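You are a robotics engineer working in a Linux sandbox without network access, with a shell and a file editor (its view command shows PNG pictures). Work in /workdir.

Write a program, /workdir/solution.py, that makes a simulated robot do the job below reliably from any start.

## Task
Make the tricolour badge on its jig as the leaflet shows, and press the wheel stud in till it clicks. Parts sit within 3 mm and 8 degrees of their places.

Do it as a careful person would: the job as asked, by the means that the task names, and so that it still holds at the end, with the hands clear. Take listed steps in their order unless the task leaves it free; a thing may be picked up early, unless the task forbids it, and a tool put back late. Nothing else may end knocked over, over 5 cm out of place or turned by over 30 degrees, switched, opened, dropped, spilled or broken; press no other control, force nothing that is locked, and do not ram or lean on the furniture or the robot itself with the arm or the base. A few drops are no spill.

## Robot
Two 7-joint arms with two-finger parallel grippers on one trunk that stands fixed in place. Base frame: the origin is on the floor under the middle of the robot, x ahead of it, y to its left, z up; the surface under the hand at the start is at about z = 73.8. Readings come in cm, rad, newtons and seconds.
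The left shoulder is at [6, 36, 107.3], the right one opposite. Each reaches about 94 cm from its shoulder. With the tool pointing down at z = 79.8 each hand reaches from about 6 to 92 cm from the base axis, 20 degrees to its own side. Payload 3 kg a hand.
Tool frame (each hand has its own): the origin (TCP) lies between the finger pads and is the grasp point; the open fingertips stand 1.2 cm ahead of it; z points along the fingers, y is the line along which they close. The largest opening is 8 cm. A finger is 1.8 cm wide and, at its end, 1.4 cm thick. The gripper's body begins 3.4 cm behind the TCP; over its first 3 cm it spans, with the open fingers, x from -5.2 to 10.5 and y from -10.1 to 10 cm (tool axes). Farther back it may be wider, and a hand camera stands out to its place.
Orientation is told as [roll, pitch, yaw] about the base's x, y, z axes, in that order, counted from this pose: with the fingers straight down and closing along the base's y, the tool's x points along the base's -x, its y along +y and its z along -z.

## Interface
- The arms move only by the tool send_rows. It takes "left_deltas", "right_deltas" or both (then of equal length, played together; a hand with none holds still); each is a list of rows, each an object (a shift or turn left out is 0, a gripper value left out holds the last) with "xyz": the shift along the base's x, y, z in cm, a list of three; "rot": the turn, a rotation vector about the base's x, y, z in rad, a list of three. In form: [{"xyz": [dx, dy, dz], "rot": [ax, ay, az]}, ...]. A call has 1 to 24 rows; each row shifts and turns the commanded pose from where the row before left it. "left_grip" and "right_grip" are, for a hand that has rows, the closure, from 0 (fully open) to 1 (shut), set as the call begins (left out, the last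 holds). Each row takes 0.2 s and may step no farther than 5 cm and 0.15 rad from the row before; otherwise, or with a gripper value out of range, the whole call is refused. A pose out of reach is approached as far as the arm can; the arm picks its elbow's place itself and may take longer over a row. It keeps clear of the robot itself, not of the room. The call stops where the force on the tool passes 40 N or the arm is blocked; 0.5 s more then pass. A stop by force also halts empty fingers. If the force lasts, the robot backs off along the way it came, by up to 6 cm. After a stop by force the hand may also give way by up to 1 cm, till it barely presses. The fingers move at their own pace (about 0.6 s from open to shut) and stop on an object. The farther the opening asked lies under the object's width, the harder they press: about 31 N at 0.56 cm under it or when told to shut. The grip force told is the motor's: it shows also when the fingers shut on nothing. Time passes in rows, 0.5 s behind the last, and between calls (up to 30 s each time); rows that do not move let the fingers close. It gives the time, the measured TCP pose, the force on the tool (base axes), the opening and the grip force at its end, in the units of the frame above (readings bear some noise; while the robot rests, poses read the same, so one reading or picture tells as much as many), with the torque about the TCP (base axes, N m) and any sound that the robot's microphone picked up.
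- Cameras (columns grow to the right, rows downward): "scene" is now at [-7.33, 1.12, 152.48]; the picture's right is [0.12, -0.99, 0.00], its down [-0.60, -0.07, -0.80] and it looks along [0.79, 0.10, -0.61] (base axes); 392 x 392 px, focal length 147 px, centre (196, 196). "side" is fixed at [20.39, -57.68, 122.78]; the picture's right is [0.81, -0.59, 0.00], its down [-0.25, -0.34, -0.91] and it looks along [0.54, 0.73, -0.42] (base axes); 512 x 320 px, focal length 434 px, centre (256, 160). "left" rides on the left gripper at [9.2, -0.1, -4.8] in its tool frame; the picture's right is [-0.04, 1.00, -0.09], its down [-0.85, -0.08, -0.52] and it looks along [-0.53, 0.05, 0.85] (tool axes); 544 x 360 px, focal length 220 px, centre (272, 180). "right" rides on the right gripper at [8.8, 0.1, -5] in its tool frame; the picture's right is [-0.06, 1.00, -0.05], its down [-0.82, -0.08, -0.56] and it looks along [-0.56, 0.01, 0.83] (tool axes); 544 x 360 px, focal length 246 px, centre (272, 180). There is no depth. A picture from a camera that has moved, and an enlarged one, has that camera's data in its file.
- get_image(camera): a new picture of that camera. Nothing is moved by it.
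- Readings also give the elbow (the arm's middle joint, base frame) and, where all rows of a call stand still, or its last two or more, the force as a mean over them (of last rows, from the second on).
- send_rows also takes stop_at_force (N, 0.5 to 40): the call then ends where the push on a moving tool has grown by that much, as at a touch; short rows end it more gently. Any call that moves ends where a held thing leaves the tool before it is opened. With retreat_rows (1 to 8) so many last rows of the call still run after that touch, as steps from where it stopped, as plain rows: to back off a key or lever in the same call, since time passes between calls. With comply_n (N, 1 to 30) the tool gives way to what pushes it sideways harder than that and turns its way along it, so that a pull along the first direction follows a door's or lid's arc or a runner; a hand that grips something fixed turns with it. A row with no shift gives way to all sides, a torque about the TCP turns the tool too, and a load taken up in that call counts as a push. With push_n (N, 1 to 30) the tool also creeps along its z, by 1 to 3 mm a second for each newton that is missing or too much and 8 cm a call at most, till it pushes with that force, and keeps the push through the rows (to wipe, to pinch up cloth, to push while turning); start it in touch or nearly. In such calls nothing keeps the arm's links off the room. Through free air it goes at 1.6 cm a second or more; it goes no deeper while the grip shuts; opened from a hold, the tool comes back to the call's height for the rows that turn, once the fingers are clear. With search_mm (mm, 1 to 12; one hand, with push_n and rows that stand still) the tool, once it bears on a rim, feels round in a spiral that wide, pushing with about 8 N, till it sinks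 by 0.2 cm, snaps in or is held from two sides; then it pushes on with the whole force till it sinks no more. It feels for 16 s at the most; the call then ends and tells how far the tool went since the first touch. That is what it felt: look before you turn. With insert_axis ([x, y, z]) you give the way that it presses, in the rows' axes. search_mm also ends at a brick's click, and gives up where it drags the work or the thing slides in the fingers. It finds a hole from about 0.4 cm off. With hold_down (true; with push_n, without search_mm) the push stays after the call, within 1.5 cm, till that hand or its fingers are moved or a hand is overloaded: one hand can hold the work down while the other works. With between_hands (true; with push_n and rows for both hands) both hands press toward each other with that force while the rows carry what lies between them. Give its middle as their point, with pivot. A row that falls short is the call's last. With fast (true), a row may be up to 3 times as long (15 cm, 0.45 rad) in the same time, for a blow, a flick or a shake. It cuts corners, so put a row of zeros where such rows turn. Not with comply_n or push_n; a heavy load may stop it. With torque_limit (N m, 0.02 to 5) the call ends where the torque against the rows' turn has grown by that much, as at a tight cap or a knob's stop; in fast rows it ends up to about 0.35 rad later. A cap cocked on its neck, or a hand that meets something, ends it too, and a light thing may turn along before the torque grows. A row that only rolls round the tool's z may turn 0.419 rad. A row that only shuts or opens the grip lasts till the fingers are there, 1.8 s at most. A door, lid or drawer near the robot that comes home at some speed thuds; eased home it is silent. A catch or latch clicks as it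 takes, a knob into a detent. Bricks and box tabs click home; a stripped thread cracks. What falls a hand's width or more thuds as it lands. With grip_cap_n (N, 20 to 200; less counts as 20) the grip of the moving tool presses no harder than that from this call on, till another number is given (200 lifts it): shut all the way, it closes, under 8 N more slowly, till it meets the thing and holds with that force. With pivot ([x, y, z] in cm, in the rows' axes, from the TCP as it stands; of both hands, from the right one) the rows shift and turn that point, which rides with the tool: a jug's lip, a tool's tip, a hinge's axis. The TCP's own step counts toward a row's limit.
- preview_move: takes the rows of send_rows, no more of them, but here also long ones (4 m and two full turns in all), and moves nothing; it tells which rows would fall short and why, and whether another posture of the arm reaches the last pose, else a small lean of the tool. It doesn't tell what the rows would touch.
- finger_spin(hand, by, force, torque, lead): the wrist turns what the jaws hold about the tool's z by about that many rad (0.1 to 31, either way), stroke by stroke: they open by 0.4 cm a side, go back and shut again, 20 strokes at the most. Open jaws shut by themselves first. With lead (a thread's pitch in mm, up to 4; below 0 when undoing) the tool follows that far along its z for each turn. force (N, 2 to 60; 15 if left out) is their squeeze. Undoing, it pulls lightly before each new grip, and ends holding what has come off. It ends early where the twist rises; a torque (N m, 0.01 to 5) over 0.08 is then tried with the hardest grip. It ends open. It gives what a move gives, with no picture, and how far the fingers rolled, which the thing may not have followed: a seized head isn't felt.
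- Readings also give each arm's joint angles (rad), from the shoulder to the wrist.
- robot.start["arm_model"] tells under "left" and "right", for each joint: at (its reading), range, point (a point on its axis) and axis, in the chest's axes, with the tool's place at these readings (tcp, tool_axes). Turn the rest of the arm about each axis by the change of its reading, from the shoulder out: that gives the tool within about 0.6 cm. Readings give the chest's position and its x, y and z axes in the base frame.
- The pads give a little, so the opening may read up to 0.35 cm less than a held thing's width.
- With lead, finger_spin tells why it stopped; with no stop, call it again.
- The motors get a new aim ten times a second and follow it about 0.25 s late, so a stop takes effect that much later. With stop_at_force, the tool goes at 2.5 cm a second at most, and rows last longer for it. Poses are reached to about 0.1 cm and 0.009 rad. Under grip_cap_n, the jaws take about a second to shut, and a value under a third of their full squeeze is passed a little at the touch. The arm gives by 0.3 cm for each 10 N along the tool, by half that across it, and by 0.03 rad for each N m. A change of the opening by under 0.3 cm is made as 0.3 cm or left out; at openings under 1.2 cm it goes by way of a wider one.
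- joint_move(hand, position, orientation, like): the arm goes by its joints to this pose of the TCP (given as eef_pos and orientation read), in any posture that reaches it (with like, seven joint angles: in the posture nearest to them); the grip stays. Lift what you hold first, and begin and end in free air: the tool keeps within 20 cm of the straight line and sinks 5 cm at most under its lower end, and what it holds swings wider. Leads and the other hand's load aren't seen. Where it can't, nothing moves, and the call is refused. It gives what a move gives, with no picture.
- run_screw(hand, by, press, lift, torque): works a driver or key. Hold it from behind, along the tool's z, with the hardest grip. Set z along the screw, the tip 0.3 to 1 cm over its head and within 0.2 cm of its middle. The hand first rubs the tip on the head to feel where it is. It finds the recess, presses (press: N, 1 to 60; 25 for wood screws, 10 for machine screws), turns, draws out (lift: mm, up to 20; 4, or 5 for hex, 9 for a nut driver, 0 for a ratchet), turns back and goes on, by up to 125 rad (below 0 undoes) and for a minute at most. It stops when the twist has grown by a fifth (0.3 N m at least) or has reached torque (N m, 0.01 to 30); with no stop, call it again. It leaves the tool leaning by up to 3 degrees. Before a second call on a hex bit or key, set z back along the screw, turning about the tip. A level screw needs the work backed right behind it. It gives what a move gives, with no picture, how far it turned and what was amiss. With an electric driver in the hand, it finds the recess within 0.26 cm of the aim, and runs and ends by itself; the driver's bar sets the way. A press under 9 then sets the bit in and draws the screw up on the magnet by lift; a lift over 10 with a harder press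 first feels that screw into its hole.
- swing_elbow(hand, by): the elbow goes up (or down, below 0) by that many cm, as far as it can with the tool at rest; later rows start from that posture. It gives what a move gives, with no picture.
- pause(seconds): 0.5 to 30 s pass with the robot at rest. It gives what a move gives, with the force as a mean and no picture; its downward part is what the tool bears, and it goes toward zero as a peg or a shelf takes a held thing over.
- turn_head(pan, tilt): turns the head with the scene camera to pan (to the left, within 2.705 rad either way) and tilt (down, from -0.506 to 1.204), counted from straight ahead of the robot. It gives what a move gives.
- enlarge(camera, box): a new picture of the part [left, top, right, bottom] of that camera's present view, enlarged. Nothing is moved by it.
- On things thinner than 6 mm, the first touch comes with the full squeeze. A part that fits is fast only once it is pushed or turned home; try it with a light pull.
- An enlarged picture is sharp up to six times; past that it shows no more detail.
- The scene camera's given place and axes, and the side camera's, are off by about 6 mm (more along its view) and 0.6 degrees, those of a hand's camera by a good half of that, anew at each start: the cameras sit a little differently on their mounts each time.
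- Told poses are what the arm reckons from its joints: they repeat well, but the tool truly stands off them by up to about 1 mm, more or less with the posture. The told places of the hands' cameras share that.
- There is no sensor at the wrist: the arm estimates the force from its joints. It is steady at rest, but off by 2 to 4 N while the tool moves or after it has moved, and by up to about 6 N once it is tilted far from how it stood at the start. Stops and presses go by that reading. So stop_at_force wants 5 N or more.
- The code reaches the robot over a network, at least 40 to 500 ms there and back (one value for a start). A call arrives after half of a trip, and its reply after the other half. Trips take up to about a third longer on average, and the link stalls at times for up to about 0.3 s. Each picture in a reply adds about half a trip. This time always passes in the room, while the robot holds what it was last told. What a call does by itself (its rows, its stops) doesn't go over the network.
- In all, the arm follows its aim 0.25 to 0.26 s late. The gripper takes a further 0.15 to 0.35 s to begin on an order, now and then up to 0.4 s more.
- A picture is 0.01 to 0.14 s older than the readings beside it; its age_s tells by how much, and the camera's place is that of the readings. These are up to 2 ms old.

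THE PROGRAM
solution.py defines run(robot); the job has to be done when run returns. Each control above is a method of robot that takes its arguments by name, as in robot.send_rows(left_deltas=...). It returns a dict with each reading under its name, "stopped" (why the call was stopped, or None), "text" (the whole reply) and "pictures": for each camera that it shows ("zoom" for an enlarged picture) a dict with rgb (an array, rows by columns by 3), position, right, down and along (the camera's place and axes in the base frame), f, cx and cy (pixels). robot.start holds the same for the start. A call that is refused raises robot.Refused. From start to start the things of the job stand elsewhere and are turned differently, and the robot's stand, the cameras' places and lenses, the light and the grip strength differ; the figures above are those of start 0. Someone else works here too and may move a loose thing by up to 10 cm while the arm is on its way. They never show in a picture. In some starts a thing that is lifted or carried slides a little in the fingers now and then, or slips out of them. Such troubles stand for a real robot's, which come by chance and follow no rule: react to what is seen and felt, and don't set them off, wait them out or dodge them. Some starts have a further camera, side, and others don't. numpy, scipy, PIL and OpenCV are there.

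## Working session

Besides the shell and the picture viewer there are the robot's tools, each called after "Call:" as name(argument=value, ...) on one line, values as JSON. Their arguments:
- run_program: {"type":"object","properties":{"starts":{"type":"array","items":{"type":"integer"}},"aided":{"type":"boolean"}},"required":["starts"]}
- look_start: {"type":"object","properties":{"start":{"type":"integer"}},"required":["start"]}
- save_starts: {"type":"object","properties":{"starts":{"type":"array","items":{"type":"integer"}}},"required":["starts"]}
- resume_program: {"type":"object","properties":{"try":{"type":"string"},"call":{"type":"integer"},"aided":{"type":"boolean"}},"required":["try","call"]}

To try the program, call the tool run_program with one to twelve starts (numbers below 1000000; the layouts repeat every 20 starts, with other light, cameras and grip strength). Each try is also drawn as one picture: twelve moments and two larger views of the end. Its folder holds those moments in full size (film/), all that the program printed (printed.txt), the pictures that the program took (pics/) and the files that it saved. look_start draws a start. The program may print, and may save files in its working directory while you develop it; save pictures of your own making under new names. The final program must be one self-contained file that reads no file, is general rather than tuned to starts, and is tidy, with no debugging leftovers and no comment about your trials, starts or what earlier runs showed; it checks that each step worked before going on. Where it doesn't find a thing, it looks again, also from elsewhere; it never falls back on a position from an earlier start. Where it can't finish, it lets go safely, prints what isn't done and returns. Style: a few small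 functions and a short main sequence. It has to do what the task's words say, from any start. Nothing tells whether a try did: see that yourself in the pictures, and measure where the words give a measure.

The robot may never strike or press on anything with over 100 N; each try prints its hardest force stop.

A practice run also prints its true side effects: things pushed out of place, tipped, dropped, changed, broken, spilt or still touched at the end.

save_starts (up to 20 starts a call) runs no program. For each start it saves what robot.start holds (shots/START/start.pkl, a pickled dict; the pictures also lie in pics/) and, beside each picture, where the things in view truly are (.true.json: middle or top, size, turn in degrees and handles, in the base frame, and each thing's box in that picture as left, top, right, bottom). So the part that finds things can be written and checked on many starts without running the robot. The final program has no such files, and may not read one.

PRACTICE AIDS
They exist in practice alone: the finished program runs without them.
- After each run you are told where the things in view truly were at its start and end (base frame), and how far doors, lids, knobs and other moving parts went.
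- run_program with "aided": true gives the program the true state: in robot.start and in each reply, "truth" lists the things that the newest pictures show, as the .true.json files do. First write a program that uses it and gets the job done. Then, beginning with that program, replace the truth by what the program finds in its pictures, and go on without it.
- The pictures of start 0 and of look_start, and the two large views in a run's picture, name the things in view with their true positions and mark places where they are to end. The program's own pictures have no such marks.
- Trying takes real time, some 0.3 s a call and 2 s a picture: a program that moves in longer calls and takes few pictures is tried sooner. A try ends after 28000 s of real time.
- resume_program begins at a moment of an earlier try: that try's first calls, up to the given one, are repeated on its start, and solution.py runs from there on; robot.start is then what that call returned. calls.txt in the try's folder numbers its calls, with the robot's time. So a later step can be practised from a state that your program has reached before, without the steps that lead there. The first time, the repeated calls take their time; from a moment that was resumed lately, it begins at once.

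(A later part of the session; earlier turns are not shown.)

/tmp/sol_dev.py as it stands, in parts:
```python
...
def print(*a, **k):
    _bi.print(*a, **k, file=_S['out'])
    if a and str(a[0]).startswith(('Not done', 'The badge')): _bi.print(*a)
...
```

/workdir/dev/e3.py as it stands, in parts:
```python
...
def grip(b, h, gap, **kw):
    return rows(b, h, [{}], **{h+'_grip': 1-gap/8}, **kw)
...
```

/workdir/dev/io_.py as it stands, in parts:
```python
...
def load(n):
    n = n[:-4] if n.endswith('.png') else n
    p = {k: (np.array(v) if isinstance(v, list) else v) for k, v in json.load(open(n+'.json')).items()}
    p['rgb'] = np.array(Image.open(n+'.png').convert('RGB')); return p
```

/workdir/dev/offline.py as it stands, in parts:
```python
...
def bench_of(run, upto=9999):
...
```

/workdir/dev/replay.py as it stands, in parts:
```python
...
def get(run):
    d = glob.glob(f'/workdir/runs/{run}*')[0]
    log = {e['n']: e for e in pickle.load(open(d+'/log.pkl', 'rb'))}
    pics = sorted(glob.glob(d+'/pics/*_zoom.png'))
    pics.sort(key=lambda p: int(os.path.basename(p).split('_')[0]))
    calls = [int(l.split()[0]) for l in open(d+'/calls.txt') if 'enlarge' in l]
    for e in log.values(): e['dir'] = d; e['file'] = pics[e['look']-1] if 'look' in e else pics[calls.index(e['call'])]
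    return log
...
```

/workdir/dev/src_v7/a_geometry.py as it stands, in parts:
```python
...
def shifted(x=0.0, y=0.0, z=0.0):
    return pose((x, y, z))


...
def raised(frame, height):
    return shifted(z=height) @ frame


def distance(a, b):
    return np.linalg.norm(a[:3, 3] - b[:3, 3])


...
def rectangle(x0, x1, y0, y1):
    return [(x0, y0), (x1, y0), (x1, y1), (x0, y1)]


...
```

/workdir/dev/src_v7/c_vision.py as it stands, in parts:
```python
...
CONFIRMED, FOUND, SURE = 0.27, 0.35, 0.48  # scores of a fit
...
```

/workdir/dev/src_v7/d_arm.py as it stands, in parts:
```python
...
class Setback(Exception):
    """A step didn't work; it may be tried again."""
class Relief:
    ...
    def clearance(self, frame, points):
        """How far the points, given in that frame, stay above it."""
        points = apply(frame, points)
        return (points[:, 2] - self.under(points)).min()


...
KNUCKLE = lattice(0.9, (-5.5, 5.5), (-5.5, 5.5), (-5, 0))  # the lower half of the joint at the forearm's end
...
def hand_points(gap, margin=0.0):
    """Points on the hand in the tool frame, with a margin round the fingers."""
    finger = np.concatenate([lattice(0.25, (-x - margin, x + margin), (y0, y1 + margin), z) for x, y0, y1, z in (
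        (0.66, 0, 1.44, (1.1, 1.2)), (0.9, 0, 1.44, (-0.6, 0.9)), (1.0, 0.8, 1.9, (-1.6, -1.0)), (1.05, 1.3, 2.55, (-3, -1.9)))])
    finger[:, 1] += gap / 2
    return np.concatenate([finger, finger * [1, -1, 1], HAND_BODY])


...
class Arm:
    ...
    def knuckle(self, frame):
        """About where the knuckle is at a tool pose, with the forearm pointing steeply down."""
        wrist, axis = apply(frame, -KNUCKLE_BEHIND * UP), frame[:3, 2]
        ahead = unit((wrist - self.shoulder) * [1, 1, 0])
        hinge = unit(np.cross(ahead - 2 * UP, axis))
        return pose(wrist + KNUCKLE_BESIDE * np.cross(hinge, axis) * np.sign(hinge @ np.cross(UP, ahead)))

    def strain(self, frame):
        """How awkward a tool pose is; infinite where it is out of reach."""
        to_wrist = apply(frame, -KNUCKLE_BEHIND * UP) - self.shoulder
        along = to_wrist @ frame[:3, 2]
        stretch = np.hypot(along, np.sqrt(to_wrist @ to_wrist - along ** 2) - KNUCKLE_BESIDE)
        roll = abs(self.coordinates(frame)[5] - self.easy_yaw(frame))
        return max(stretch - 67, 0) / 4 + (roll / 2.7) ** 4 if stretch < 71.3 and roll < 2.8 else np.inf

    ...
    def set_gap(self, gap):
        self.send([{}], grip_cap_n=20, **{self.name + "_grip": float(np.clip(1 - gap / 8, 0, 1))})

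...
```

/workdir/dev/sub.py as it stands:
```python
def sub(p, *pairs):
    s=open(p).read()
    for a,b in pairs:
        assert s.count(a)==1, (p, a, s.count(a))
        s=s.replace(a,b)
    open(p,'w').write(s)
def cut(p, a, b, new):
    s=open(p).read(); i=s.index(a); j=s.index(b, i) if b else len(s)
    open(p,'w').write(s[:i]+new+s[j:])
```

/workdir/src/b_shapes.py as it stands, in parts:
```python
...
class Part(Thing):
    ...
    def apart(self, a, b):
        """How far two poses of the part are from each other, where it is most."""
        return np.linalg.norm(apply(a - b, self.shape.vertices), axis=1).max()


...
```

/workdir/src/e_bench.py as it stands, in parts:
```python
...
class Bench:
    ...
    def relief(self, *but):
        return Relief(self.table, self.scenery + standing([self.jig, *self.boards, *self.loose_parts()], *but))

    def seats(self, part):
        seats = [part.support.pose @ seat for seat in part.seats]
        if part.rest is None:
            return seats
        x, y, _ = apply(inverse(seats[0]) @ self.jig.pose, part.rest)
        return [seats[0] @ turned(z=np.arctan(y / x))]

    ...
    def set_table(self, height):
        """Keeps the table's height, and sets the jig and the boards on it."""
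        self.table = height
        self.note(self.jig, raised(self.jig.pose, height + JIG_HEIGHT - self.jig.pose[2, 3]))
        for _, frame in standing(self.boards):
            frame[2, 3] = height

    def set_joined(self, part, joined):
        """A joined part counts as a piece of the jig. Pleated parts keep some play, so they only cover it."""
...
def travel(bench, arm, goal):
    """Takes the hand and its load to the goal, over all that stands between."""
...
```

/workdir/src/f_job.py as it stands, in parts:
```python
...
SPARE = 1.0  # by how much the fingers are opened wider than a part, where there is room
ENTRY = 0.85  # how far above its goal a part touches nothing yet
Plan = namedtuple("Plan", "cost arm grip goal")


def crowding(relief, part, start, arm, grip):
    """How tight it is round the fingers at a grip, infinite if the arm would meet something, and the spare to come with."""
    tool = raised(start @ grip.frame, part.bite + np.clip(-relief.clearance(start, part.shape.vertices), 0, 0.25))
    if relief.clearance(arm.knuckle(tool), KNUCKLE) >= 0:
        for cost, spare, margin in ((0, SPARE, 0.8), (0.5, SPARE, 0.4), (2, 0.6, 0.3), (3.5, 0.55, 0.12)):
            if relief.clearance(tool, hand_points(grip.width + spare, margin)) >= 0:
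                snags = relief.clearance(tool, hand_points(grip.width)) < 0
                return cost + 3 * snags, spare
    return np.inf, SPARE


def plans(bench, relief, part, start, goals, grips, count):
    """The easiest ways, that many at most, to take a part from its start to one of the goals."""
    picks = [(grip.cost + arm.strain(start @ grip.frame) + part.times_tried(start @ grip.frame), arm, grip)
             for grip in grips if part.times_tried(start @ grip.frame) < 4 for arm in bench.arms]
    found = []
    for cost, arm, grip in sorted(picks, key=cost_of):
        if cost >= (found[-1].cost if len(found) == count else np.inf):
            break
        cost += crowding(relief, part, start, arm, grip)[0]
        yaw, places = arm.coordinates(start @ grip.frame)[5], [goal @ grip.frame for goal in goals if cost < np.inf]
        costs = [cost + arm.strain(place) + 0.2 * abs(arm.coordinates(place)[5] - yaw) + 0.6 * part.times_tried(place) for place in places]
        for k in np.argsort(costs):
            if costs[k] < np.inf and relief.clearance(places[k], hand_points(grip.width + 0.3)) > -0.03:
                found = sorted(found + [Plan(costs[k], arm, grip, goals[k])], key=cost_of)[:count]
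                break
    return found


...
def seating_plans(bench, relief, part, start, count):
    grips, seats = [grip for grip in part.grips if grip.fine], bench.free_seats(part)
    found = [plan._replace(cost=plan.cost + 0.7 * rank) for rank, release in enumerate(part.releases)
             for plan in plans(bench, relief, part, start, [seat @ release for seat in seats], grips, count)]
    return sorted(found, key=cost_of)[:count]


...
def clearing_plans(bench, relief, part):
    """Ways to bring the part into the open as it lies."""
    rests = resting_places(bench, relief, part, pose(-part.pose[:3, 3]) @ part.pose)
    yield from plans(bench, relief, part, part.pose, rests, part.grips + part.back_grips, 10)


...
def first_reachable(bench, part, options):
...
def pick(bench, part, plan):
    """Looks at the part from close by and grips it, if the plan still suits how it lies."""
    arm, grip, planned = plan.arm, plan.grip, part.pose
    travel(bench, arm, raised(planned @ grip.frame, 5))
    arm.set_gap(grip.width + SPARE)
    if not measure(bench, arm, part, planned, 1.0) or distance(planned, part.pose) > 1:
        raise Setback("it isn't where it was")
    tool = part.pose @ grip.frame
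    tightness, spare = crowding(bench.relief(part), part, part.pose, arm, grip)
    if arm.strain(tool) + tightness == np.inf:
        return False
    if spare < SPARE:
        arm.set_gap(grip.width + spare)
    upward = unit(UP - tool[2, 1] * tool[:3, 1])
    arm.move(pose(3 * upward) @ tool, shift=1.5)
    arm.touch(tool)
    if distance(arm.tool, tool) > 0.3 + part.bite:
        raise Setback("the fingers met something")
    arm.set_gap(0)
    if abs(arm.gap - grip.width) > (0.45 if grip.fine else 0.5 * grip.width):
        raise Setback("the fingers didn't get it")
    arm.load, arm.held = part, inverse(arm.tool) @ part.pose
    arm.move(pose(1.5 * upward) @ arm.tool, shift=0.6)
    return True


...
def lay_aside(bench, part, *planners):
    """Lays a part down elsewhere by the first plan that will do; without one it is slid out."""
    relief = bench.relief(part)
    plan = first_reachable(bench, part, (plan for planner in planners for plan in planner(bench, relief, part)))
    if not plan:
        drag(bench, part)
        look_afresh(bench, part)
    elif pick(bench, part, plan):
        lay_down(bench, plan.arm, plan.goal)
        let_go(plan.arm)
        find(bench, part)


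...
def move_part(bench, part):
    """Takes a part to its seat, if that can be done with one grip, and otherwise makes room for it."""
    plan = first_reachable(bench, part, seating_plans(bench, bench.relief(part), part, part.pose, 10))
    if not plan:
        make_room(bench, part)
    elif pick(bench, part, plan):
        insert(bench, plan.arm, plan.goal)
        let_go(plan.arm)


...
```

View /tmp/m.png

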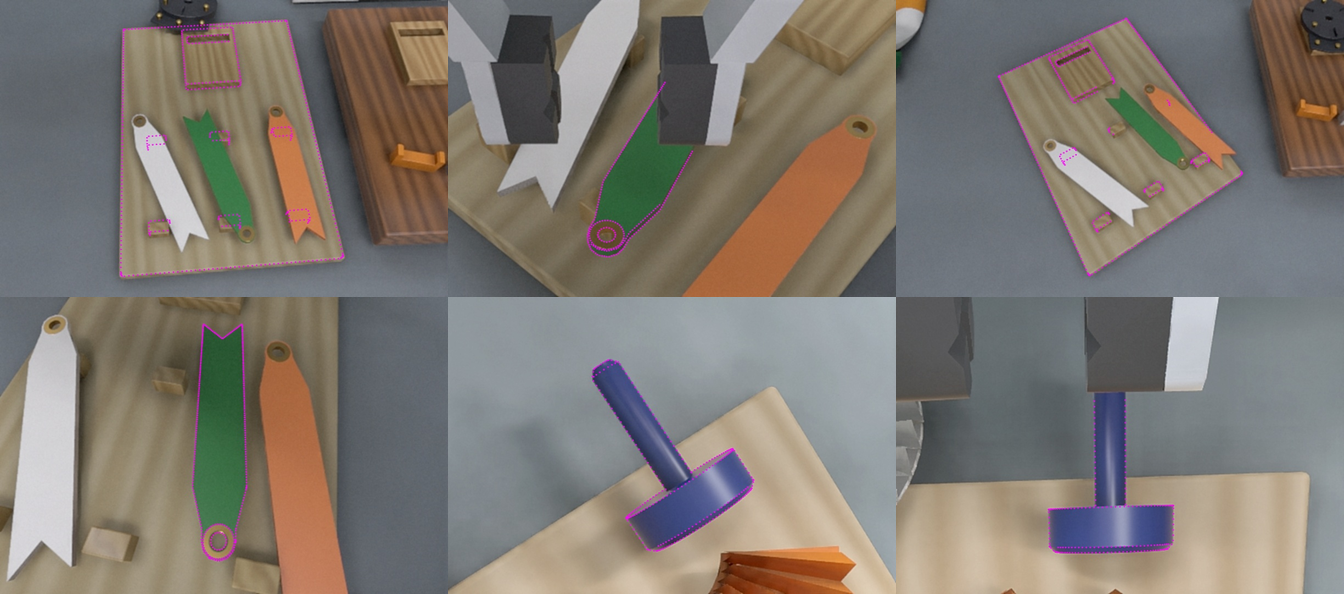

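```bash
cd /workdir && grep -l "w 1.2 " runs/02[3-9]*/log.txt | wc -l; grep "w 1.2 " runs/02[5-9]*/log.txt | cut -c1-130; ls shots/3 shots/3/pics; cat > /tmp/t.py <<'EOF'
exec(open('/workdir/dev/offline.py').read())
import json,re
def truth(s):
    out={}
    for f in glob.glob(f'shots/{s%20}/pics/*.true.json'):
        j=json.load(open(f))
        for t in (j if isinstance(j,list) else j.get('things')): out[t['name']]=t
    return out
for d in sorted(glob.glob('runs/027*')+glob.glob('runs/029*')):
    log=pickle.load(open(d+'/log.pkl','rb')); s=int(d.split('start')[1]); T=truth(s)
    tb=[float(l.split()[-1]) for l in open(d+'/log.txt') if l.startswith('TABLE')][:2]
    line=f'{s} {tb} '
    for nm in ('tail board','rosette board'):
        e=next(e for e in log if e['name']==nm and max(e['scores'])>FOUND)
        if nm not in T: continue
        p=e['T'][:3,3]; eye=e['cam'][:3,3]; tr=np.array(T[nm]['middle'])[:2]
        q=p+(eye-p)/(eye-p)[2]*(tb[1]-p[2]); q0=p+(eye-p)/(eye-p)[2]*(tb[0]-p[2])
        line+=f'| {p[:2]-tr} dz {p[2]-tb[1]:.2f} -> {q0[:2]-tr} {q[:2]-tr} '
    print(line)
EOF
python /tmp/t.py
```

```text
11
runs/027_start50/log.txt:PLAN [68] green tail left cost 6.70 grip [0.17 0.08 1.03] w 1.2 c 5.50 pick [57.92 23.9  76.96 -0.12  0.1
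runs/027_start63/log.txt:  #015 run/survey white tail: [0.69] [68.67 19.34 75.84] tilt 5.7 yaw 1.2 d [ 0.71  0.34 -0.81]
runs/027_start65/log.txt:  #080 on_seat/sighting fan: [0.55] [67.46  3.12 78.36] tilt 0.0 yaw 1.2 d [ 0.1   0.07 -0.02]
runs/027_start65/log.txt:  #084 check_hold/check_jig jig: [0.5] [67.35  2.98 77.68] tilt 0.3 yaw 1.2 d [-0.08 -0.11  0.01]
runs/027_start65/log.txt:  #088 check_hold/check_jig jig: [0.48 0.47] [67.36  2.99 77.65] tilt 0.3 yaw 1.2 d [0.01 0.   0.02]
runs/027_start65/log.txt:  #122 sighting/check_jig jig: [0.55] [67.43  3.   77.61] tilt 0.2 yaw 1.2 d [ 0.04  0.01 -0.03]
runs/027_start65/log.txt:  #137 check_hold/check_jig jig: [0.45 0.48] [67.39  2.99 77.67] tilt 0.2 yaw 1.2 d [ 0.04  0.04 -0.  ]
runs/027_start70/log.txt:PLAN [66] green tail left cost 5.48 grip [0.4  0.   1.05] w 1.2 c 4.00 pick [57.62 23.83 76.98 -0.   -0. 
runs/027_start70/log.txt:PLAN [70] green tail left cost 6.70 grip [0.17 0.08 1.03] w 1.2 c 5.50 pick [58.16 23.89 76.86 -0.12  0.1
runs/027_start70/log.txt:PLAN [135] white tail left cost 5.65 grip [0.55 0.26 1.03] w 1.2 c 5.50 pick [65.73 33.92 75.95 -0.1  -0.
runs/029_start78/log.txt:  #040 check_hold/check_jig jig: [0.59] [64.74  0.84 78.05] tilt 0.1 yaw 1.2 d [-0.01 -0.1   0.09]
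runs/029_start78/log.txt:  #070 sighting/check_jig jig: [0.51] [64.72  0.88 78.06] tilt 0.6 yaw 1.2 d [ 0.02  0.03 -0.02]
runs/029_start78/log.txt:  #072 sighting/check_jig jig: [0.53] [64.74  0.89 78.06] tilt 0.4 yaw 1.2 d [ 0.02  0.   -0.  ]
runs/029_start78/log.txt:  #074 sighting/check_jig jig: [0.5] [64.73  0.89 78.07] tilt 0.5 yaw 1.2 d [-0.02 -0.    0.01]
runs/029_start78/log.txt:  #081 check_hold/check_jig jig: [0.47 0.47] [64.82  0.96 78.14] tilt 0.1 yaw 1.2 d [-0.02  0.   -0.02]
runs/029_start78/log.txt:  #083 sighting/check_jig jig: [0.51] [64.75  0.96 78.24] tilt 0.3 yaw 1.2 d [-0.07 -0.01  0.1 ]
runs/029_start78/log.txt:  #088 check_hold/check_jig jig: [0.48] [64.73  0.95 78.05] tilt 0.4 yaw 1.2 d [-0.   -0.02 -0.13]
runs/029_start78/log.txt:  #096 sighting/check_jig jig: [0.47 0.47] [64.72  0.92 78.11] tilt 0.5 yaw 1.2 d [-0.07 -0.01  0.09]
runs/029_start78/log.txt:  #105 sighting/check_jig jig: [0.54] [64.78  1.02 78.2 ] tilt 0.0 yaw 1.2 d [0.02 0.04 0.02]
runs/029_start78/log.txt:  #107 sighting/check_jig jig: [0.52] [64.78  0.96 78.13] tilt 0.0 yaw 1.2 d [ 0.   -0.06 -0.07]
runs/029_start78/log.txt:  #109 sighting/check_jig jig: [0.54] [64.78  0.99 78.14] tilt 0.1 yaw 1.2 d [-0.    0.03  0.01]
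runs/029_start78/log.txt:  #110 on_seat/sighting fan: [0.38 0.38] [64.81  0.97 78.83] tilt 0.0 yaw 1.2 d [ 0.03 -0.02 -0.  ]
runs/029_start78/log.txt:  #111 sighting/check_jig jig: [0.51] [64.79  0.97 78.16] tilt 0.1 yaw 1.2 d [ 0.01 -0.02  0.02]
runs/029_start78/log.txt:  #113 sighting/check_jig jig: [0.54] [64.76  1.01 78.18] tilt 0.1 yaw 1.2 d [-0.02  0.03  0.02]
runs/029_start78/log.txt:  #115 sighting/check_jig jig: [0.51] [64.76  1.02 78.13] tilt 0.0 yaw 1.2 d [-0.01  0.01 -0.04]
runs/029_start78/log.txt:  #118 check_hold/check_jig jig: [0.48 0.48] [64.73  0.92 78.05] tilt 0.4 yaw 1.2 d [-0.03 -0.1  -0.09]
runs/029_start78/log.txt:  #126 sighting/check_jig jig: [0.55] [64.73  0.88 78.03] tilt 0.3 yaw 1.2 d [-0.01 -0.05  0.01]
runs/029_start78/log.txt:  #142 sighting/check_jig jig: [0.56] [64.8   0.94 78.15] tilt 0.1 yaw 1.2 d [ 0.03 -0.06 -0.04]
runs/029_start78/log.txt:  #156 sighting/check_jig jig: [0.55] [64.78  0.96 78.15] tilt 0.0 yaw 1.2 d [-0.02 -0.04  0.  ]
runs/029_start90/log.txt:PLAN [138] green tail left cost 6.20 grip [0.17 0.08 1.03] w 1.2 c 5.50 pick [58.16 23.74 76.29 -0.12  0.
shots/3:
pics
start.pkl

shots/3/pics:
000_left.json
000_left.png
000_left.true.json
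000_right.json
000_right.png
000_right.true.json
000_scene.json
000_scene.png
000_scene.true.json
000_side.json
000_side.png
000_side.true.jsonTraceback (most recent call last):
  File "/tmp/t.py", line 16, in <module>
    p=e['T'][:3,3]; eye=e['cam'][:3,3]; tr=np.array(T[nm]['middle'])[:2]
                                                    ~~~~~^^^^^^^^^^
KeyError: 'middle'
```

```bash
cd /workdir && python -c "
import json;j=json.load(open('shots/3/pics/000_scene.true.json'));print(str(j)[:400])"; sed -i "s/T\[nm\]\['middle'\]/[v for k,v in T[nm].items() if k.startswith(('mid','cent','pos'))][0]/" /tmp/t.py; python /tmp/t.py
```

```text
{'time_s': 0.0, 'things': [{'name': 'badge back', 'centre': [75.9, 8.9, 75.3], 'size': [5.4, 6.7, 1.9], 'yaw': 59.0, 'tilt': 9, 'foot_top_z': [73.7, 76.8], 'box': [138, 207, 148, 213]}, {'name': 'badge tail', 'centre': [62.9, 13.7, 75.5], 'size': [2.0, 10.5, 0.3], 'yaw': -99.0, 'tilt': 0, 'foot_top_z': [75.3, 75.6], 'box': [133, 219, 138, 232]}, {'name': 'badge tail', 'centre': [63.2, 19.0, 75.5],
50 [74.11, 74.27] | [-0.1   0.14] dz 0.00 -> [-0.02  0.12] [-0.1   0.14] | [0.06 0.02] dz 0.00 -> [0.15 0.01] [0.06 0.02] 
60 [73.11, 73.28] | [0.03 0.01] dz 0.00 -> [0.12 0.02] [0.03 0.01] | [ 0.09 -0.02] dz 0.00 -> [ 0.21 -0.03] [ 0.09 -0.02] 
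61 [74.79, 74.83] | [-0.01  0.08] dz 0.00 -> [0.02 0.07] [-0.01  0.08] | [ 0.08 -0.12] dz 0.00 -> [ 0.11 -0.12] [ 0.08 -0.12] 
62 [73.47, 73.59] | [0.02 0.13] dz 0.00 -> [0.09 0.13] [0.02 0.13] | [-0.05 -0.  ] dz 0.00 -> [ 0.02 -0.01] [-0.05 -0.  ] 
63 [74.8, 74.77] | [ 0.2  -0.02] dz 0.00 -> [ 0.18 -0.02] [ 0.2  -0.02] | [-0.01 -0.03] dz 0.00 -> [-0.02 -0.03] [-0.01 -0.03] 
64 [74.66, 74.59] | [0.06 0.14] dz 0.00 -> [0.02 0.14] [0.06 0.14] | [0.06 0.  ] dz 0.00 -> [0.01 0.  ] [0.06 0.  ] 
65 [74.27, 74.27] | [ 0.15 -0.17] dz 0.00 -> [ 0.15 -0.17] [ 0.15 -0.17] | [0.05 0.07] dz 0.00 -> [0.05 0.07] [0.05 0.07] 
66 [74.33, 74.31] | [ 0.09 -0.04] dz 0.00 -> [ 0.08 -0.04] [ 0.09 -0.04] | [0.07 0.07] dz 0.00 -> [0.06 0.07] [0.07 0.07] 
67 [73.0, 73.16] | [-0.1  -0.13] dz 0.00 -> [-0.01 -0.13] [-0.1  -0.13] | [-0.13 -0.03] dz 0.00 -> [-0.06 -0.04] [-0.13 -0.03] 
68 [73.4, 73.55] | [-0.03  0.09] dz 0.00 -> [0.04 0.09] [-0.03  0.09] | [-0.07 -0.17] dz 0.00 -> [ 0.01 -0.18] [-0.07 -0.17] 
69 [73.89, 73.93] | [0.01 0.06] dz -0.00 -> [0.04 0.06] [0.01 0.06] | [-0.01 -0.16] dz -0.00 -> [ 0.01 -0.16] [-0.01 -0.16] 
70 [74.06, 74.22] | [-0.16  0.06] dz 0.00 -> [-0.07  0.05] [-0.16  0.06] | [-0.01  0.2 ] dz 0.00 -> [0.09 0.2 ] [-0.01  0.2 ] 
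71 [73.32, 73.19] | [0.44 0.06] dz 0.00 -> [0.37 0.06] [0.44 0.06] | [ 0.08 -0.21] dz 0.00 -> [ 0.01 -0.21] [ 0.08 -0.21] 
72 [74.8, 74.73] | [-0.03  0.24] dz 0.00 -> [-0.07  0.24] [-0.03  0.24] | [-0.07  0.03] dz 0.00 -> [-0.11  0.04] [-0.07  0.03] 
73 [74.95, 74.87] | [0.19 0.01] dz -0.00 -> [0.15 0.01] [0.19 0.01] | [-0.11  0.1 ] dz -0.00 -> [-0.15  0.1 ] [-0.11  0.1 ] 
74 [73.55, 73.46] | [0.32 0.05] dz 0.00 -> [0.27 0.05] [0.32 0.05] | [-0.18 -0.05] dz 0.00 -> [-0.23 -0.04] [-0.18 -0.05] 
75 [74.44, 74.55] | [-0.02 -0.04] dz 0.00 -> [ 0.04 -0.04] [-0.02 -0.04] | [-0.   -0.09] dz 0.00 -> [ 0.06 -0.1 ] [-0.   -0.09] 
76 [74.41, 74.44] | [0.07 0.05] dz 0.00 -> [0.09 0.05] [0.07 0.05] | [-0.05 -0.05] dz 0.00 -> [-0.03 -0.05] [-0.05 -0.05] 
77 [73.44, 73.59] | [-0.18  0.04] dz 0.00 -> [-0.11  0.04] [-0.18  0.04] | [-0.01  0.03] dz 0.00 -> [0.05 0.03] [-0.01  0.03] 
78 [74.53, 74.59] | [ 0.2  -0.06] dz 0.00 -> [ 0.23 -0.06] [ 0.2  -0.06] | [0.01 0.01] dz 0.00 -> [0.05 0.01] [0.01 0.01] 
79 [74.47, 74.58] | [0.24 0.16] dz 0.00 -> [0.3  0.15] [0.24 0.16] | [ 0.11 -0.  ] dz 0.00 -> [ 0.17 -0.01] [ 0.11 -0.  ] 
90 [73.56, 73.58] | [ 0.33 -0.09] dz 0.00 -> [ 0.34 -0.09] [ 0.33 -0.09] | [0.01 0.06] dz 0.00 -> [0.02 0.06] [0.01 0.06] 
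```

```bash
cd /workdir && python - <<'EOF'
s=open('/tmp/t.py').read()
s=s.replace("p=e['T'][:3,3];","l=next(l for l in open(d+'/log.txt') if l.strip().startswith('#%03d'%e['n'])); p=np.array(re.findall(r'\\[([^]]*)\\]',l)[1].split(),float);").replace("-> {q0[:2]-tr} {q[:2]-tr} ","-> {q0[:2]-tr} {max(e[\"scores\"]):.2f} ")
open('/tmp/t.py','w').write(s)
EOF
python /tmp/t.py; python -c "
import json;j=json.load(open('shots/3/pics/000_scene.true.json'));print([t for t in j['things'] if 'board' in t['name']])"
```

```text
50 [74.11, 74.27] | [-0.1   0.14] dz -0.29 -> [-0.17  0.15] 0.51 | [0.06 0.02] dz -0.18 -> [0.05 0.02] 0.60 
60 [73.11, 73.28] | [0.03 0.01] dz -0.33 -> [-0.06  0.01] 0.35 | [ 0.09 -0.02] dz -0.05 -> [ 0.17 -0.02] 0.59 
61 [74.79, 74.83] | [-0.01  0.08] dz -0.13 -> [-0.07  0.08] 0.50 | [ 0.08 -0.12] dz -0.11 -> [ 0.04 -0.12] 0.52 
62 [73.47, 73.59] | [0.02 0.13] dz -0.23 -> [-0.05  0.14] 0.56 | [-0.05  0.  ] dz -0.19 -> [-0.1  0. ] 0.59 
63 [74.8, 74.77] | [ 0.2  -0.02] dz -0.05 -> [ 0.15 -0.02] 0.49 | [-0.01 -0.03] dz -0.20 -> [-0.13 -0.03] 0.55 
64 [74.66, 74.59] | [0.06 0.14] dz -0.07 -> [-0.02  0.13] 0.58 | [0.06 0.  ] dz -0.03 -> [-0.01  0.  ] 0.61 
65 [74.27, 74.27] | [ 0.15 -0.17] dz -0.04 -> [ 0.13 -0.17] 0.56 | [0.05 0.07] dz -0.11 -> [-0.    0.07] 0.56 
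66 [74.33, 74.31] | [ 0.09 -0.04] dz -0.15 -> [-0.01 -0.05] 0.51 | [0.07 0.07] dz 0.01 -> [0.06 0.07] 0.59 
67 [73.0, 73.16] | [-0.1  -0.13] dz -0.28 -> [-0.17 -0.13] 0.58 | [-0.13 -0.03] dz -0.14 -> [-0.12 -0.03] 0.59 
68 [73.4, 73.55] | [-0.03  0.09] dz -0.31 -> [-0.1   0.09] 0.59 | [-0.07 -0.17] dz -0.23 -> [-0.11 -0.16] 0.53 
69 [73.89, 73.93] | [0.01 0.06] dz -0.16 -> [-0.08  0.06] 0.57 | [-0.01 -0.16] dz -0.09 -> [-0.04 -0.16] 0.55 
70 [74.06, 74.22] | [-0.16  0.06] dz -0.27 -> [-0.22  0.07] 0.52 | [-0.01  0.2 ] dz -0.07 -> [0.05 0.2 ] 0.54 
71 [73.32, 73.19] | [0.44 0.06] dz -0.26 -> [0.21 0.06] 0.50 | [ 0.08 -0.21] dz -0.04 -> [-0.02 -0.21] 0.57 
72 [74.8, 74.73] | [-0.03  0.24] dz -0.08 -> [-0.12  0.25] 0.51 | [-0.07  0.03] dz -0.09 -> [-0.16  0.04] 0.54 
73 [74.95, 74.87] | [0.19 0.01] dz -0.15 -> [0.07 0.01] 0.49 | [-0.11  0.1 ] dz -0.14 -> [-0.22  0.1 ] 0.55 
74 [73.55, 73.46] | [0.32 0.05] dz -0.25 -> [0.13 0.06] 0.47 | [-0.18 -0.05] dz -0.28 -> [-0.38 -0.02] 0.47 
75 [74.44, 74.55] | [-0.02 -0.04] dz -0.17 -> [-0.05 -0.04] 0.61 | [ 0.   -0.09] dz -0.28 -> [-0.1  -0.09] 0.54 
76 [74.41, 74.44] | [0.07 0.05] dz -0.19 -> [0.   0.05] 0.57 | [-0.05 -0.05] dz -0.15 -> [-0.11 -0.05] 0.52 
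77 [73.44, 73.59] | [-0.18  0.04] dz -0.20 -> [-0.2   0.04] 0.56 | [-0.01  0.03] dz -0.10 -> [0.01 0.03] 0.55 
78 [74.53, 74.59] | [ 0.2  -0.06] dz -0.46 -> [-0.01 -0.07] 0.45 | [0.01 0.01] dz -0.01 -> [0.04 0.01] 0.53 
79 [74.47, 74.58] | [0.24 0.16] dz -0.48 -> [0.04 0.17] 0.51 | [0.11 0.  ] dz -0.10 -> [ 0.12 -0.  ] 0.47 
90 [73.56, 73.58] | [ 0.33 -0.09] dz -0.42 -> [ 0.1  -0.07] 0.46 | [0.01 0.06] dz -0.11 -> [-0.04  0.07] 0.55 
[{'name': 'rosette board', 'centre': [64.0, -25.8, 75.4], 'size': [19.0, 21.5, 3.7], 'yaw': -94.0, 'tilt': 0, 'foot_top_z': [73.5, 77.2], 'box': [179, 199, 212, 226]}, {'name': 'tail board', 'centre': [67.6, 14.0, 74.4], 'size': [15.0, 21.5, 1.8], 'yaw': -91.0, 'tilt': 0, 'foot_top_z': [73.5, 75.3], 'box': [123, 209, 149, 237]}]
```

```bash
cd /workdir && cat > /tmp/e.py <<'EOF'
exec(open('/workdir/dev/sub.py').read())
cut('src/f_job.py','def crowding(','def plans(','''def snags(relief, tool, width, spare, bite):
    """Whether the fingers, down as far as they get, may catch on something else as they close."""
    depth = min(relief.clearance(tool, hand_points(width + spare)), bite) - 0.03
    return any(relief.clearance(shifted(x, y) @ tool, hand_points(width)) < depth for x, y in rectangle(-0.2, 0.2, -0.2, 0.2))


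def crowding(relief, part, start, arm, grip):
    """How tight it is round the fingers at a grip, infinite if the arm would meet something, and the spare to come with."""
    tool = raised(start @ grip.frame, part.bite + np.clip(-relief.clearance(start, part.shape.vertices), 0, 0.25))
    if relief.clearance(arm.knuckle(tool), KNUCKLE) >= 0:
        for cost, spare, margin in ((0, SPARE, 0.8), (0.5, SPARE, 0.4), (2, 0.6, 0.3), (3.5, 0.55, 0.12)):
            if relief.clearance(tool, hand_points(grip.width + spare, margin)) >= 0:
                return cost + 5 * snags(relief, tool, grip.width, spare, part.bite), spare
    return np.inf, SPARE


''')
sub('src/f_job.py',
('''    travel(bench, arm, raised(planned @ grip.frame, 5))
    arm.set_gap(grip.width + SPARE)
''','''    above = raised(planned @ grip.frame, 5)
    travel(bench, arm, above)
    if distance(arm.tool, above) > 1:
        raise Setback("the arm doesn't get there")
    arm.set_gap(grip.width + SPARE)
'''))
EOF
python /tmp/e.py; cat > /tmp/t.py <<'EOF'
exec(open('/workdir/dev/offline.py').read())
import re
for d in sorted(glob.glob('runs/027*')+glob.glob('runs/029*'))+['runs/030_start90']:
    txt=open(d+'/log.txt').read()
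    n=int(re.findall(r'#(\d+) ',txt[:txt.index('SEAT back True')])[-1])
    tb=[float(l.split()[-1]) for l in txt.split('\n') if l.startswith('TABLE')][1]
    b,L=bench_of(d[5:],n); b.set_table(tb); b.set_joined(b.back,True)
    line=d[5:]
    for t in b.layers[1]:
        rel=b.relief(t)
        p=seating_plans(b,rel,t,t.pose,1); k='S'
        if not p: p=list(clearing_plans(b,rel,t)); k='D'
        if p:
            p=p[0]; c=crowding(rel,t,t.pose,p.arm,p.grip)[0]
            line+=f' | {k} x{p.grip.frame[0,3]:.1f} w{p.grip.width} g{p.grip.cost:.1f} cr{c}'
        else: line+=' | none'
        t.pose=b.seats(t)[0]; b.set_joined(t,True)
    print(line,flush=True)
EOF
python /tmp/t.py
```

```text
027_start50 | D x0.4 w1.2 g4.0 cr0.5 | S x-5.5 w2.0 g0.5 cr0 | D x0.4 w1.2 g4.0 cr0
027_start60 | S x-5.7 w2.0 g0.0 cr0 | S x-4.6 w2.0 g1.1 cr2 | S x-5.7 w2.0 g0.0 cr0
027_start61 | S x-4.6 w2.0 g1.1 cr0.5 | S x-5.7 w2.0 g0.0 cr0 | S x-4.6 w2.0 g1.1 cr2
027_start62 | S x-5.7 w2.0 g0.0 cr0 | S x-5.7 w2.0 g0.0 cr0 | none
027_start63 | S x-5.7 w2.0 g0.0 cr0 | D x0.4 w1.2 g4.0 cr0 | S x-5.7 w2.0 g0.0 cr0
027_start64 | S x-5.7 w2.0 g0.0 cr0 | S x-5.7 w2.0 g0.0 cr0 | S x-5.7 w2.0 g0.0 cr0
027_start65 | S x-5.7 w2.0 g0.0 cr0 | S x-5.7 w2.0 g0.0 cr0 | S x-5.7 w2.0 g0.0 cr0
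027_start66 | S x-5.5 w2.0 g0.5 cr0 | S x-4.6 w2.0 g1.1 cr0.5 | S x-5.7 w2.0 g0.0 cr0
027_start67 | S x-5.7 w2.0 g0.0 cr0 | S x-5.5 w2.0 g0.5 cr0.5 | S x-5.7 w2.0 g0.0 cr0
027_start68 | S x-5.7 w2.0 g0.0 cr0 | S x-5.7 w2.0 g0.0 cr0 | S x-5.7 w2.0 g0.0 cr0
027_start69 | S x-5.7 w2.0 g0.0 cr0 | S x-5.7 w2.0 g0.0 cr0 | S x-5.7 w2.0 g0.0 cr0
027_start70 | D x0.4 w1.2 g4.0 cr0.5 | S x-5.5 w2.0 g0.5 cr0 | D x-3.5 w2.0 g2.2 cr0.5
029_start71 | S x-5.7 w2.0 g0.0 cr0 | S x-5.7 w2.0 g0.0 cr0.5 | S x-5.7 w2.0 g0.0 cr0
029_start72 | S x-5.7 w2.0 g0.0 cr0 | S x-4.6 w2.0 g1.1 cr0.5 | S x-5.7 w2.0 g0.0 cr0
029_start73 | S x-5.7 w2.0 g0.0 cr0 | S x-5.7 w2.0 g0.0 cr0 | S x-5.7 w2.0 g0.0 cr0
029_start74 | S x-5.7 w2.0 g0.0 cr0 | S x-5.7 w2.0 g0.0 cr0 | S x-5.7 w2.0 g0.0 cr0
029_start75 | S x-5.7 w2.0 g0.0 cr0.5 | S x-5.7 w2.0 g0.0 cr0 | S x-5.7 w2.0 g0.0 cr0
029_start76 | S x-5.7 w2.0 g0.0 cr0.5 | S x-5.7 w2.0 g0.0 cr2 | S x-5.7 w2.0 g0.0 cr0
029_start77 | S x-5.7 w2.0 g0.0 cr0 | S x-5.7 w2.0 g0.0 cr0 | S x-5.7 w2.0 g0.0 cr0
029_start78 | S x-5.7 w2.0 g0.0 cr2 | S x-5.7 w2.0 g0.0 cr0 | D x0.4 w1.2 g4.0 cr0
029_start79 | S x-2.4 w2.0 g3.3 cr8.5 | S x-5.5 w2.0 g0.5 cr0 | S x-5.7 w2.0 g0.0 cr0
029_start90 | D x-5.7 w2.0 g0.0 cr0 | D x-4.4 w2.0 g1.6 cr0 | D x0.4 w1.2 g4.0 cr0
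030_start90 | D x0.4 w1.2 g4.0 cr0.5 | S x-4.6 w2.0 g1.1 cr3.5 | D x0.4 w1.2 g4.0 cr0
```

```bash
cd /workdir && cat > /tmp/e.py <<'EOF'
exec(open('/workdir/dev/sub.py').read())
sub('src/f_job.py',
('''ENTRY = 0.85  # how far above its goal a part touches nothing yet
''','''ENTRY = 0.85  # how far above its goal a part touches nothing yet
SNAG = 5  # the cost of a grip that may catch on something; such a grip seats nothing
'''),
('cost + 5 * snags','cost + SNAG * snags'),
('''    plan = first_reachable(bench, part, seating_plans(bench, bench.relief(part), part, part.pose, 10))
    if not plan:
        make_room''','''    relief = bench.relief(part)
    plan = first_reachable(bench, part, [plan for plan in seating_plans(bench, relief, part, part.pose, 10)
                                         if crowding(relief, part, part.pose, plan.arm, plan.grip)[0] < SNAG])
    if not plan:
        make_room'''))
EOF
python /tmp/e.py; for s in 027_start62 027_start63 029_start78 029_start79 029_start90; do echo $s; grep "PLAN.*tail\|survey .* tail" runs/$s/log.txt | cut -c1-120; done
```

```text
027_start62
  #003 run/survey white tail: [0.17 0.22] NONE [ 84.08 -49.15  75.59] tilt 5.5 yaw 0.9 d [6.63 0.13 0.27]
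  #012 run/survey green tail: [0.12 0.72] [71.64 17.71 75.3 ] tilt 0.0 yaw 8.8 d [ 0.34 -0.51 -0.01]
  #013 run/survey white tail: [0.65] [71.84 21.82 74.97] tilt 0.0 yaw -1.7 d [ 0.13 -0.18 -0.35]
  #014 run/survey orange tail: [0.09 0.57] [63.07 10.9  73.22] tilt 8.3 yaw -170.4 d [-8.89 -1.1  -2.09]
PLAN [65] green tail left cost 0.00 grip [-5.7   0.    1.05] w 2.0 c 0.00 pick [66.   16.83 76.35  0.   -0.    0.15] pla
PLAN [91] white tail left cost 0.02 grip [-5.7   0.    1.05] w 2.0 c 0.00 pick [66.15 21.99 76.02  0.   -0.   -0.03] pla
PLAN [118] orange tail right cost 1.21 grip [-5.7   0.    1.05] w 2.0 c 0.00 pick [68.02 12.13 75.97 -0.05 -0.13  0.16] 
027_start63
  #003 run/survey white tail: [0.06 0.14] NONE [ 77.1  -61.33  76.81] tilt 1.3 yaw -61.6 d [-0.48 -1.22  0.16]
  #004 run/survey orange tail: [0.03 0.18] NONE [ 77.14 -12.56  74.77] tilt 19.0 yaw 10.4 d [10.85 -0.06 -1.88]
  #005 run/survey orange tail: [0.11 0.12] NONE [62.58 -8.3  76.  ] tilt 4.2 yaw 165.4 d [ 2.29  3.95 -0.65]
  #014 run/survey green tail: [0.71] [68.05  9.16 76.65] tilt 0.0 yaw -1.0 d [ 0.34 -0.09  0.  ]
  #015 run/survey white tail: [0.69] [68.67 19.34 75.84] tilt 5.7 yaw 1.2 d [ 0.71  0.34 -0.81]
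  #016 run/survey orange tail: [0.21 0.73] [68.15 12.98 75.94] tilt 3.0 yaw -9.9 d [ 0.85  0.45 -0.7 ]
PLAN [70] green tail left cost 0.04 grip [-5.7   0.    1.05] w 2.0 c 0.00 pick [62.35  9.26 77.7  -0.   -0.   -0.02] pla
PLAN [96] white tail left cost 0.02 grip [-5.7   0.    1.05] w 2.0 c 0.00 pick [62.78 19.06 76.95  0.09 -0.04  0.02] pla
PLAN [122] orange tail left cost 0.03 grip [-5.7   0.    1.05] w 2.0 c 0.00 pick [62.51 13.91 76.86  0.04 -0.03 -0.17] p
029_start78
  #003 run/survey white tail: [0.14 0.16] NONE [ 72.97 -48.91  75.6 ] tilt 1.9 yaw 117.1 d [-2.    8.64 -0.77]
  #012 run/survey green tail: [0.25 0.71] [59.74 20.22 76.4 ] tilt 0.0 yaw 8.9 d [ 0.2  -0.5   0.03]
  #013 run/survey white tail: [0.71] [48.52 24.2  76.32] tilt 0.0 yaw 176.6 d [-0.27  0.2  -0.05]
  #014 run/survey orange tail: [0.41 0.65] [60.73 15.04 75.54] tilt 4.0 yaw 11.2 d [ 0.68 -0.68 -0.83]
PLAN [79] green tail left cost 1.62 grip [-6.8   0.    1.05] w 2.0 c 1.10 pick [53.03 19.17 77.45 -0.    0.    0.16] pla
PLAN [106] white tail right cost 1.18 grip [-5.7   0.    1.05] w 2.0 c 0.00 pick [54.21 23.85 77.37  0.   -0.    3.08] p
PLAN [136] orange tail left cost 0.08 grip [-5.7   0.    1.05] w 2.0 c 0.00 pick [54.83 14.03 76.74  0.01 -0.07  0.2 ] p
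029_start79
  #012 run/survey green tail: [0.08 0.22] NONE [81.37 45.57 76.08] tilt 2.7 yaw 58.6 d [ 1.29  2.97 -0.23]
  #013 run/survey green tail: [0.09 0.69] [69.78 14.91 75.96] tilt 6.9 yaw -8.4 d [ 9.83 -1.81 -0.36]
  #014 run/survey white tail: [0.72] [59.9   8.02 75.84] tilt 1.7 yaw 154.5 d [-0.27 -0.34 -0.48]
  #015 run/survey orange tail: [0.1  0.66] [69.92  9.99 75.89] tilt 0.0 yaw -8.7 d [ 9.47 -1.98 -0.42]
PLAN [134] green tail right cost 7.72 grip [-2.4   0.    1.05] w 2.0 c 3.30 pick [67.39 15.16 76.93  0.11 -0.04 -0.14] p
PLAN [138] green tail right cost 0.82 grip [-5.7   0.    1.05] w 2.0 c 0.00 pick [63.98 15.51 77.39  0.    0.   -0.14] p
PLAN [164] white tail right cost 1.15 grip [-5.49  0.    1.03] w 2.0 c 0.50 pick [64.86  5.66 76.98 -0.06 -0.18  2.7 ] p
PLAN [192] orange tail left cost 0.10 grip [-5.7   0.    1.05] w 2.0 c 0.00 pick [64.32 10.87 76.95  0.    0.   -0.15] p
029_start90
  #003 run/survey white tail: [0.08 0.15] NONE [ 81.46 -39.44  75.99] tilt 6.9 yaw 102.9 d [-3.12  7.42  0.58]
  #004 run/survey orange tail: [0.11 0.21] NONE [79.09 -3.95 74.05] tilt 16.7 yaw -3.3 d [ 2.29  3.02 -1.36]
  #013 run/survey green tail: [0.57] [58.29 23.87 75.26] tilt 0.0 yaw -160.1 d [ 0.34 -0.41 -0.15]
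  #014 run/survey white tail: [0.07 0.7 ] [66.96 31.46 75.24] tilt 9.4 yaw 24.9 d [ 9.04  4.57 -0.17]
  #015 run/survey orange tail: [0.13 0.55] [68.22 20.87 74.5 ] tilt 5.0 yaw 9.1 d [10.18  0.37 -0.91]
PLAN none green tail
PLAN [138] green tail left cost 6.20 grip [0.17 0.08 1.03] w 1.2 c 5.50 pick [58.16 23.74 76.29 -0.12  0.12  0.78] place
PLAN [160] green tail left cost 0.19 grip [-5.7   0.    1.05] w 2.0 c 0.00 pick [48.56 -1.63 74.63 -0.   -0.    1.13] pl
PLAN [186] white tail left cost 0.58 grip [-5.49  0.    1.03] w 2.0 c 0.50 pick [61.58 29.15 76.14 -0.1  -0.    0.42] pl
PLAN [212] orange tail left cost 0.08 grip [-5.7   0.    1.05] w 2.0 c 0.00 pick [62.15 20.15 75.86  0.02 -0.09  0.16] p
```

```bash
cd /workdir && cat > /tmp/e.py <<'EOF'
exec(open('/workdir/dev/sub.py').read())
sub('src/f_job.py',
('''    if arm.strain(tool) + tightness == np.inf:
        return False
''','''    if grip.cost + arm.strain(tool) + tightness > plan.cost + 2.5 or (not grip.fine and part.apart(planned, part.pose) > 0.5):
        return False
'''))
EOF
python /tmp/e.py; ./build.sh dev; cp -r src dev/src_v8
```

```text
(no output)
```

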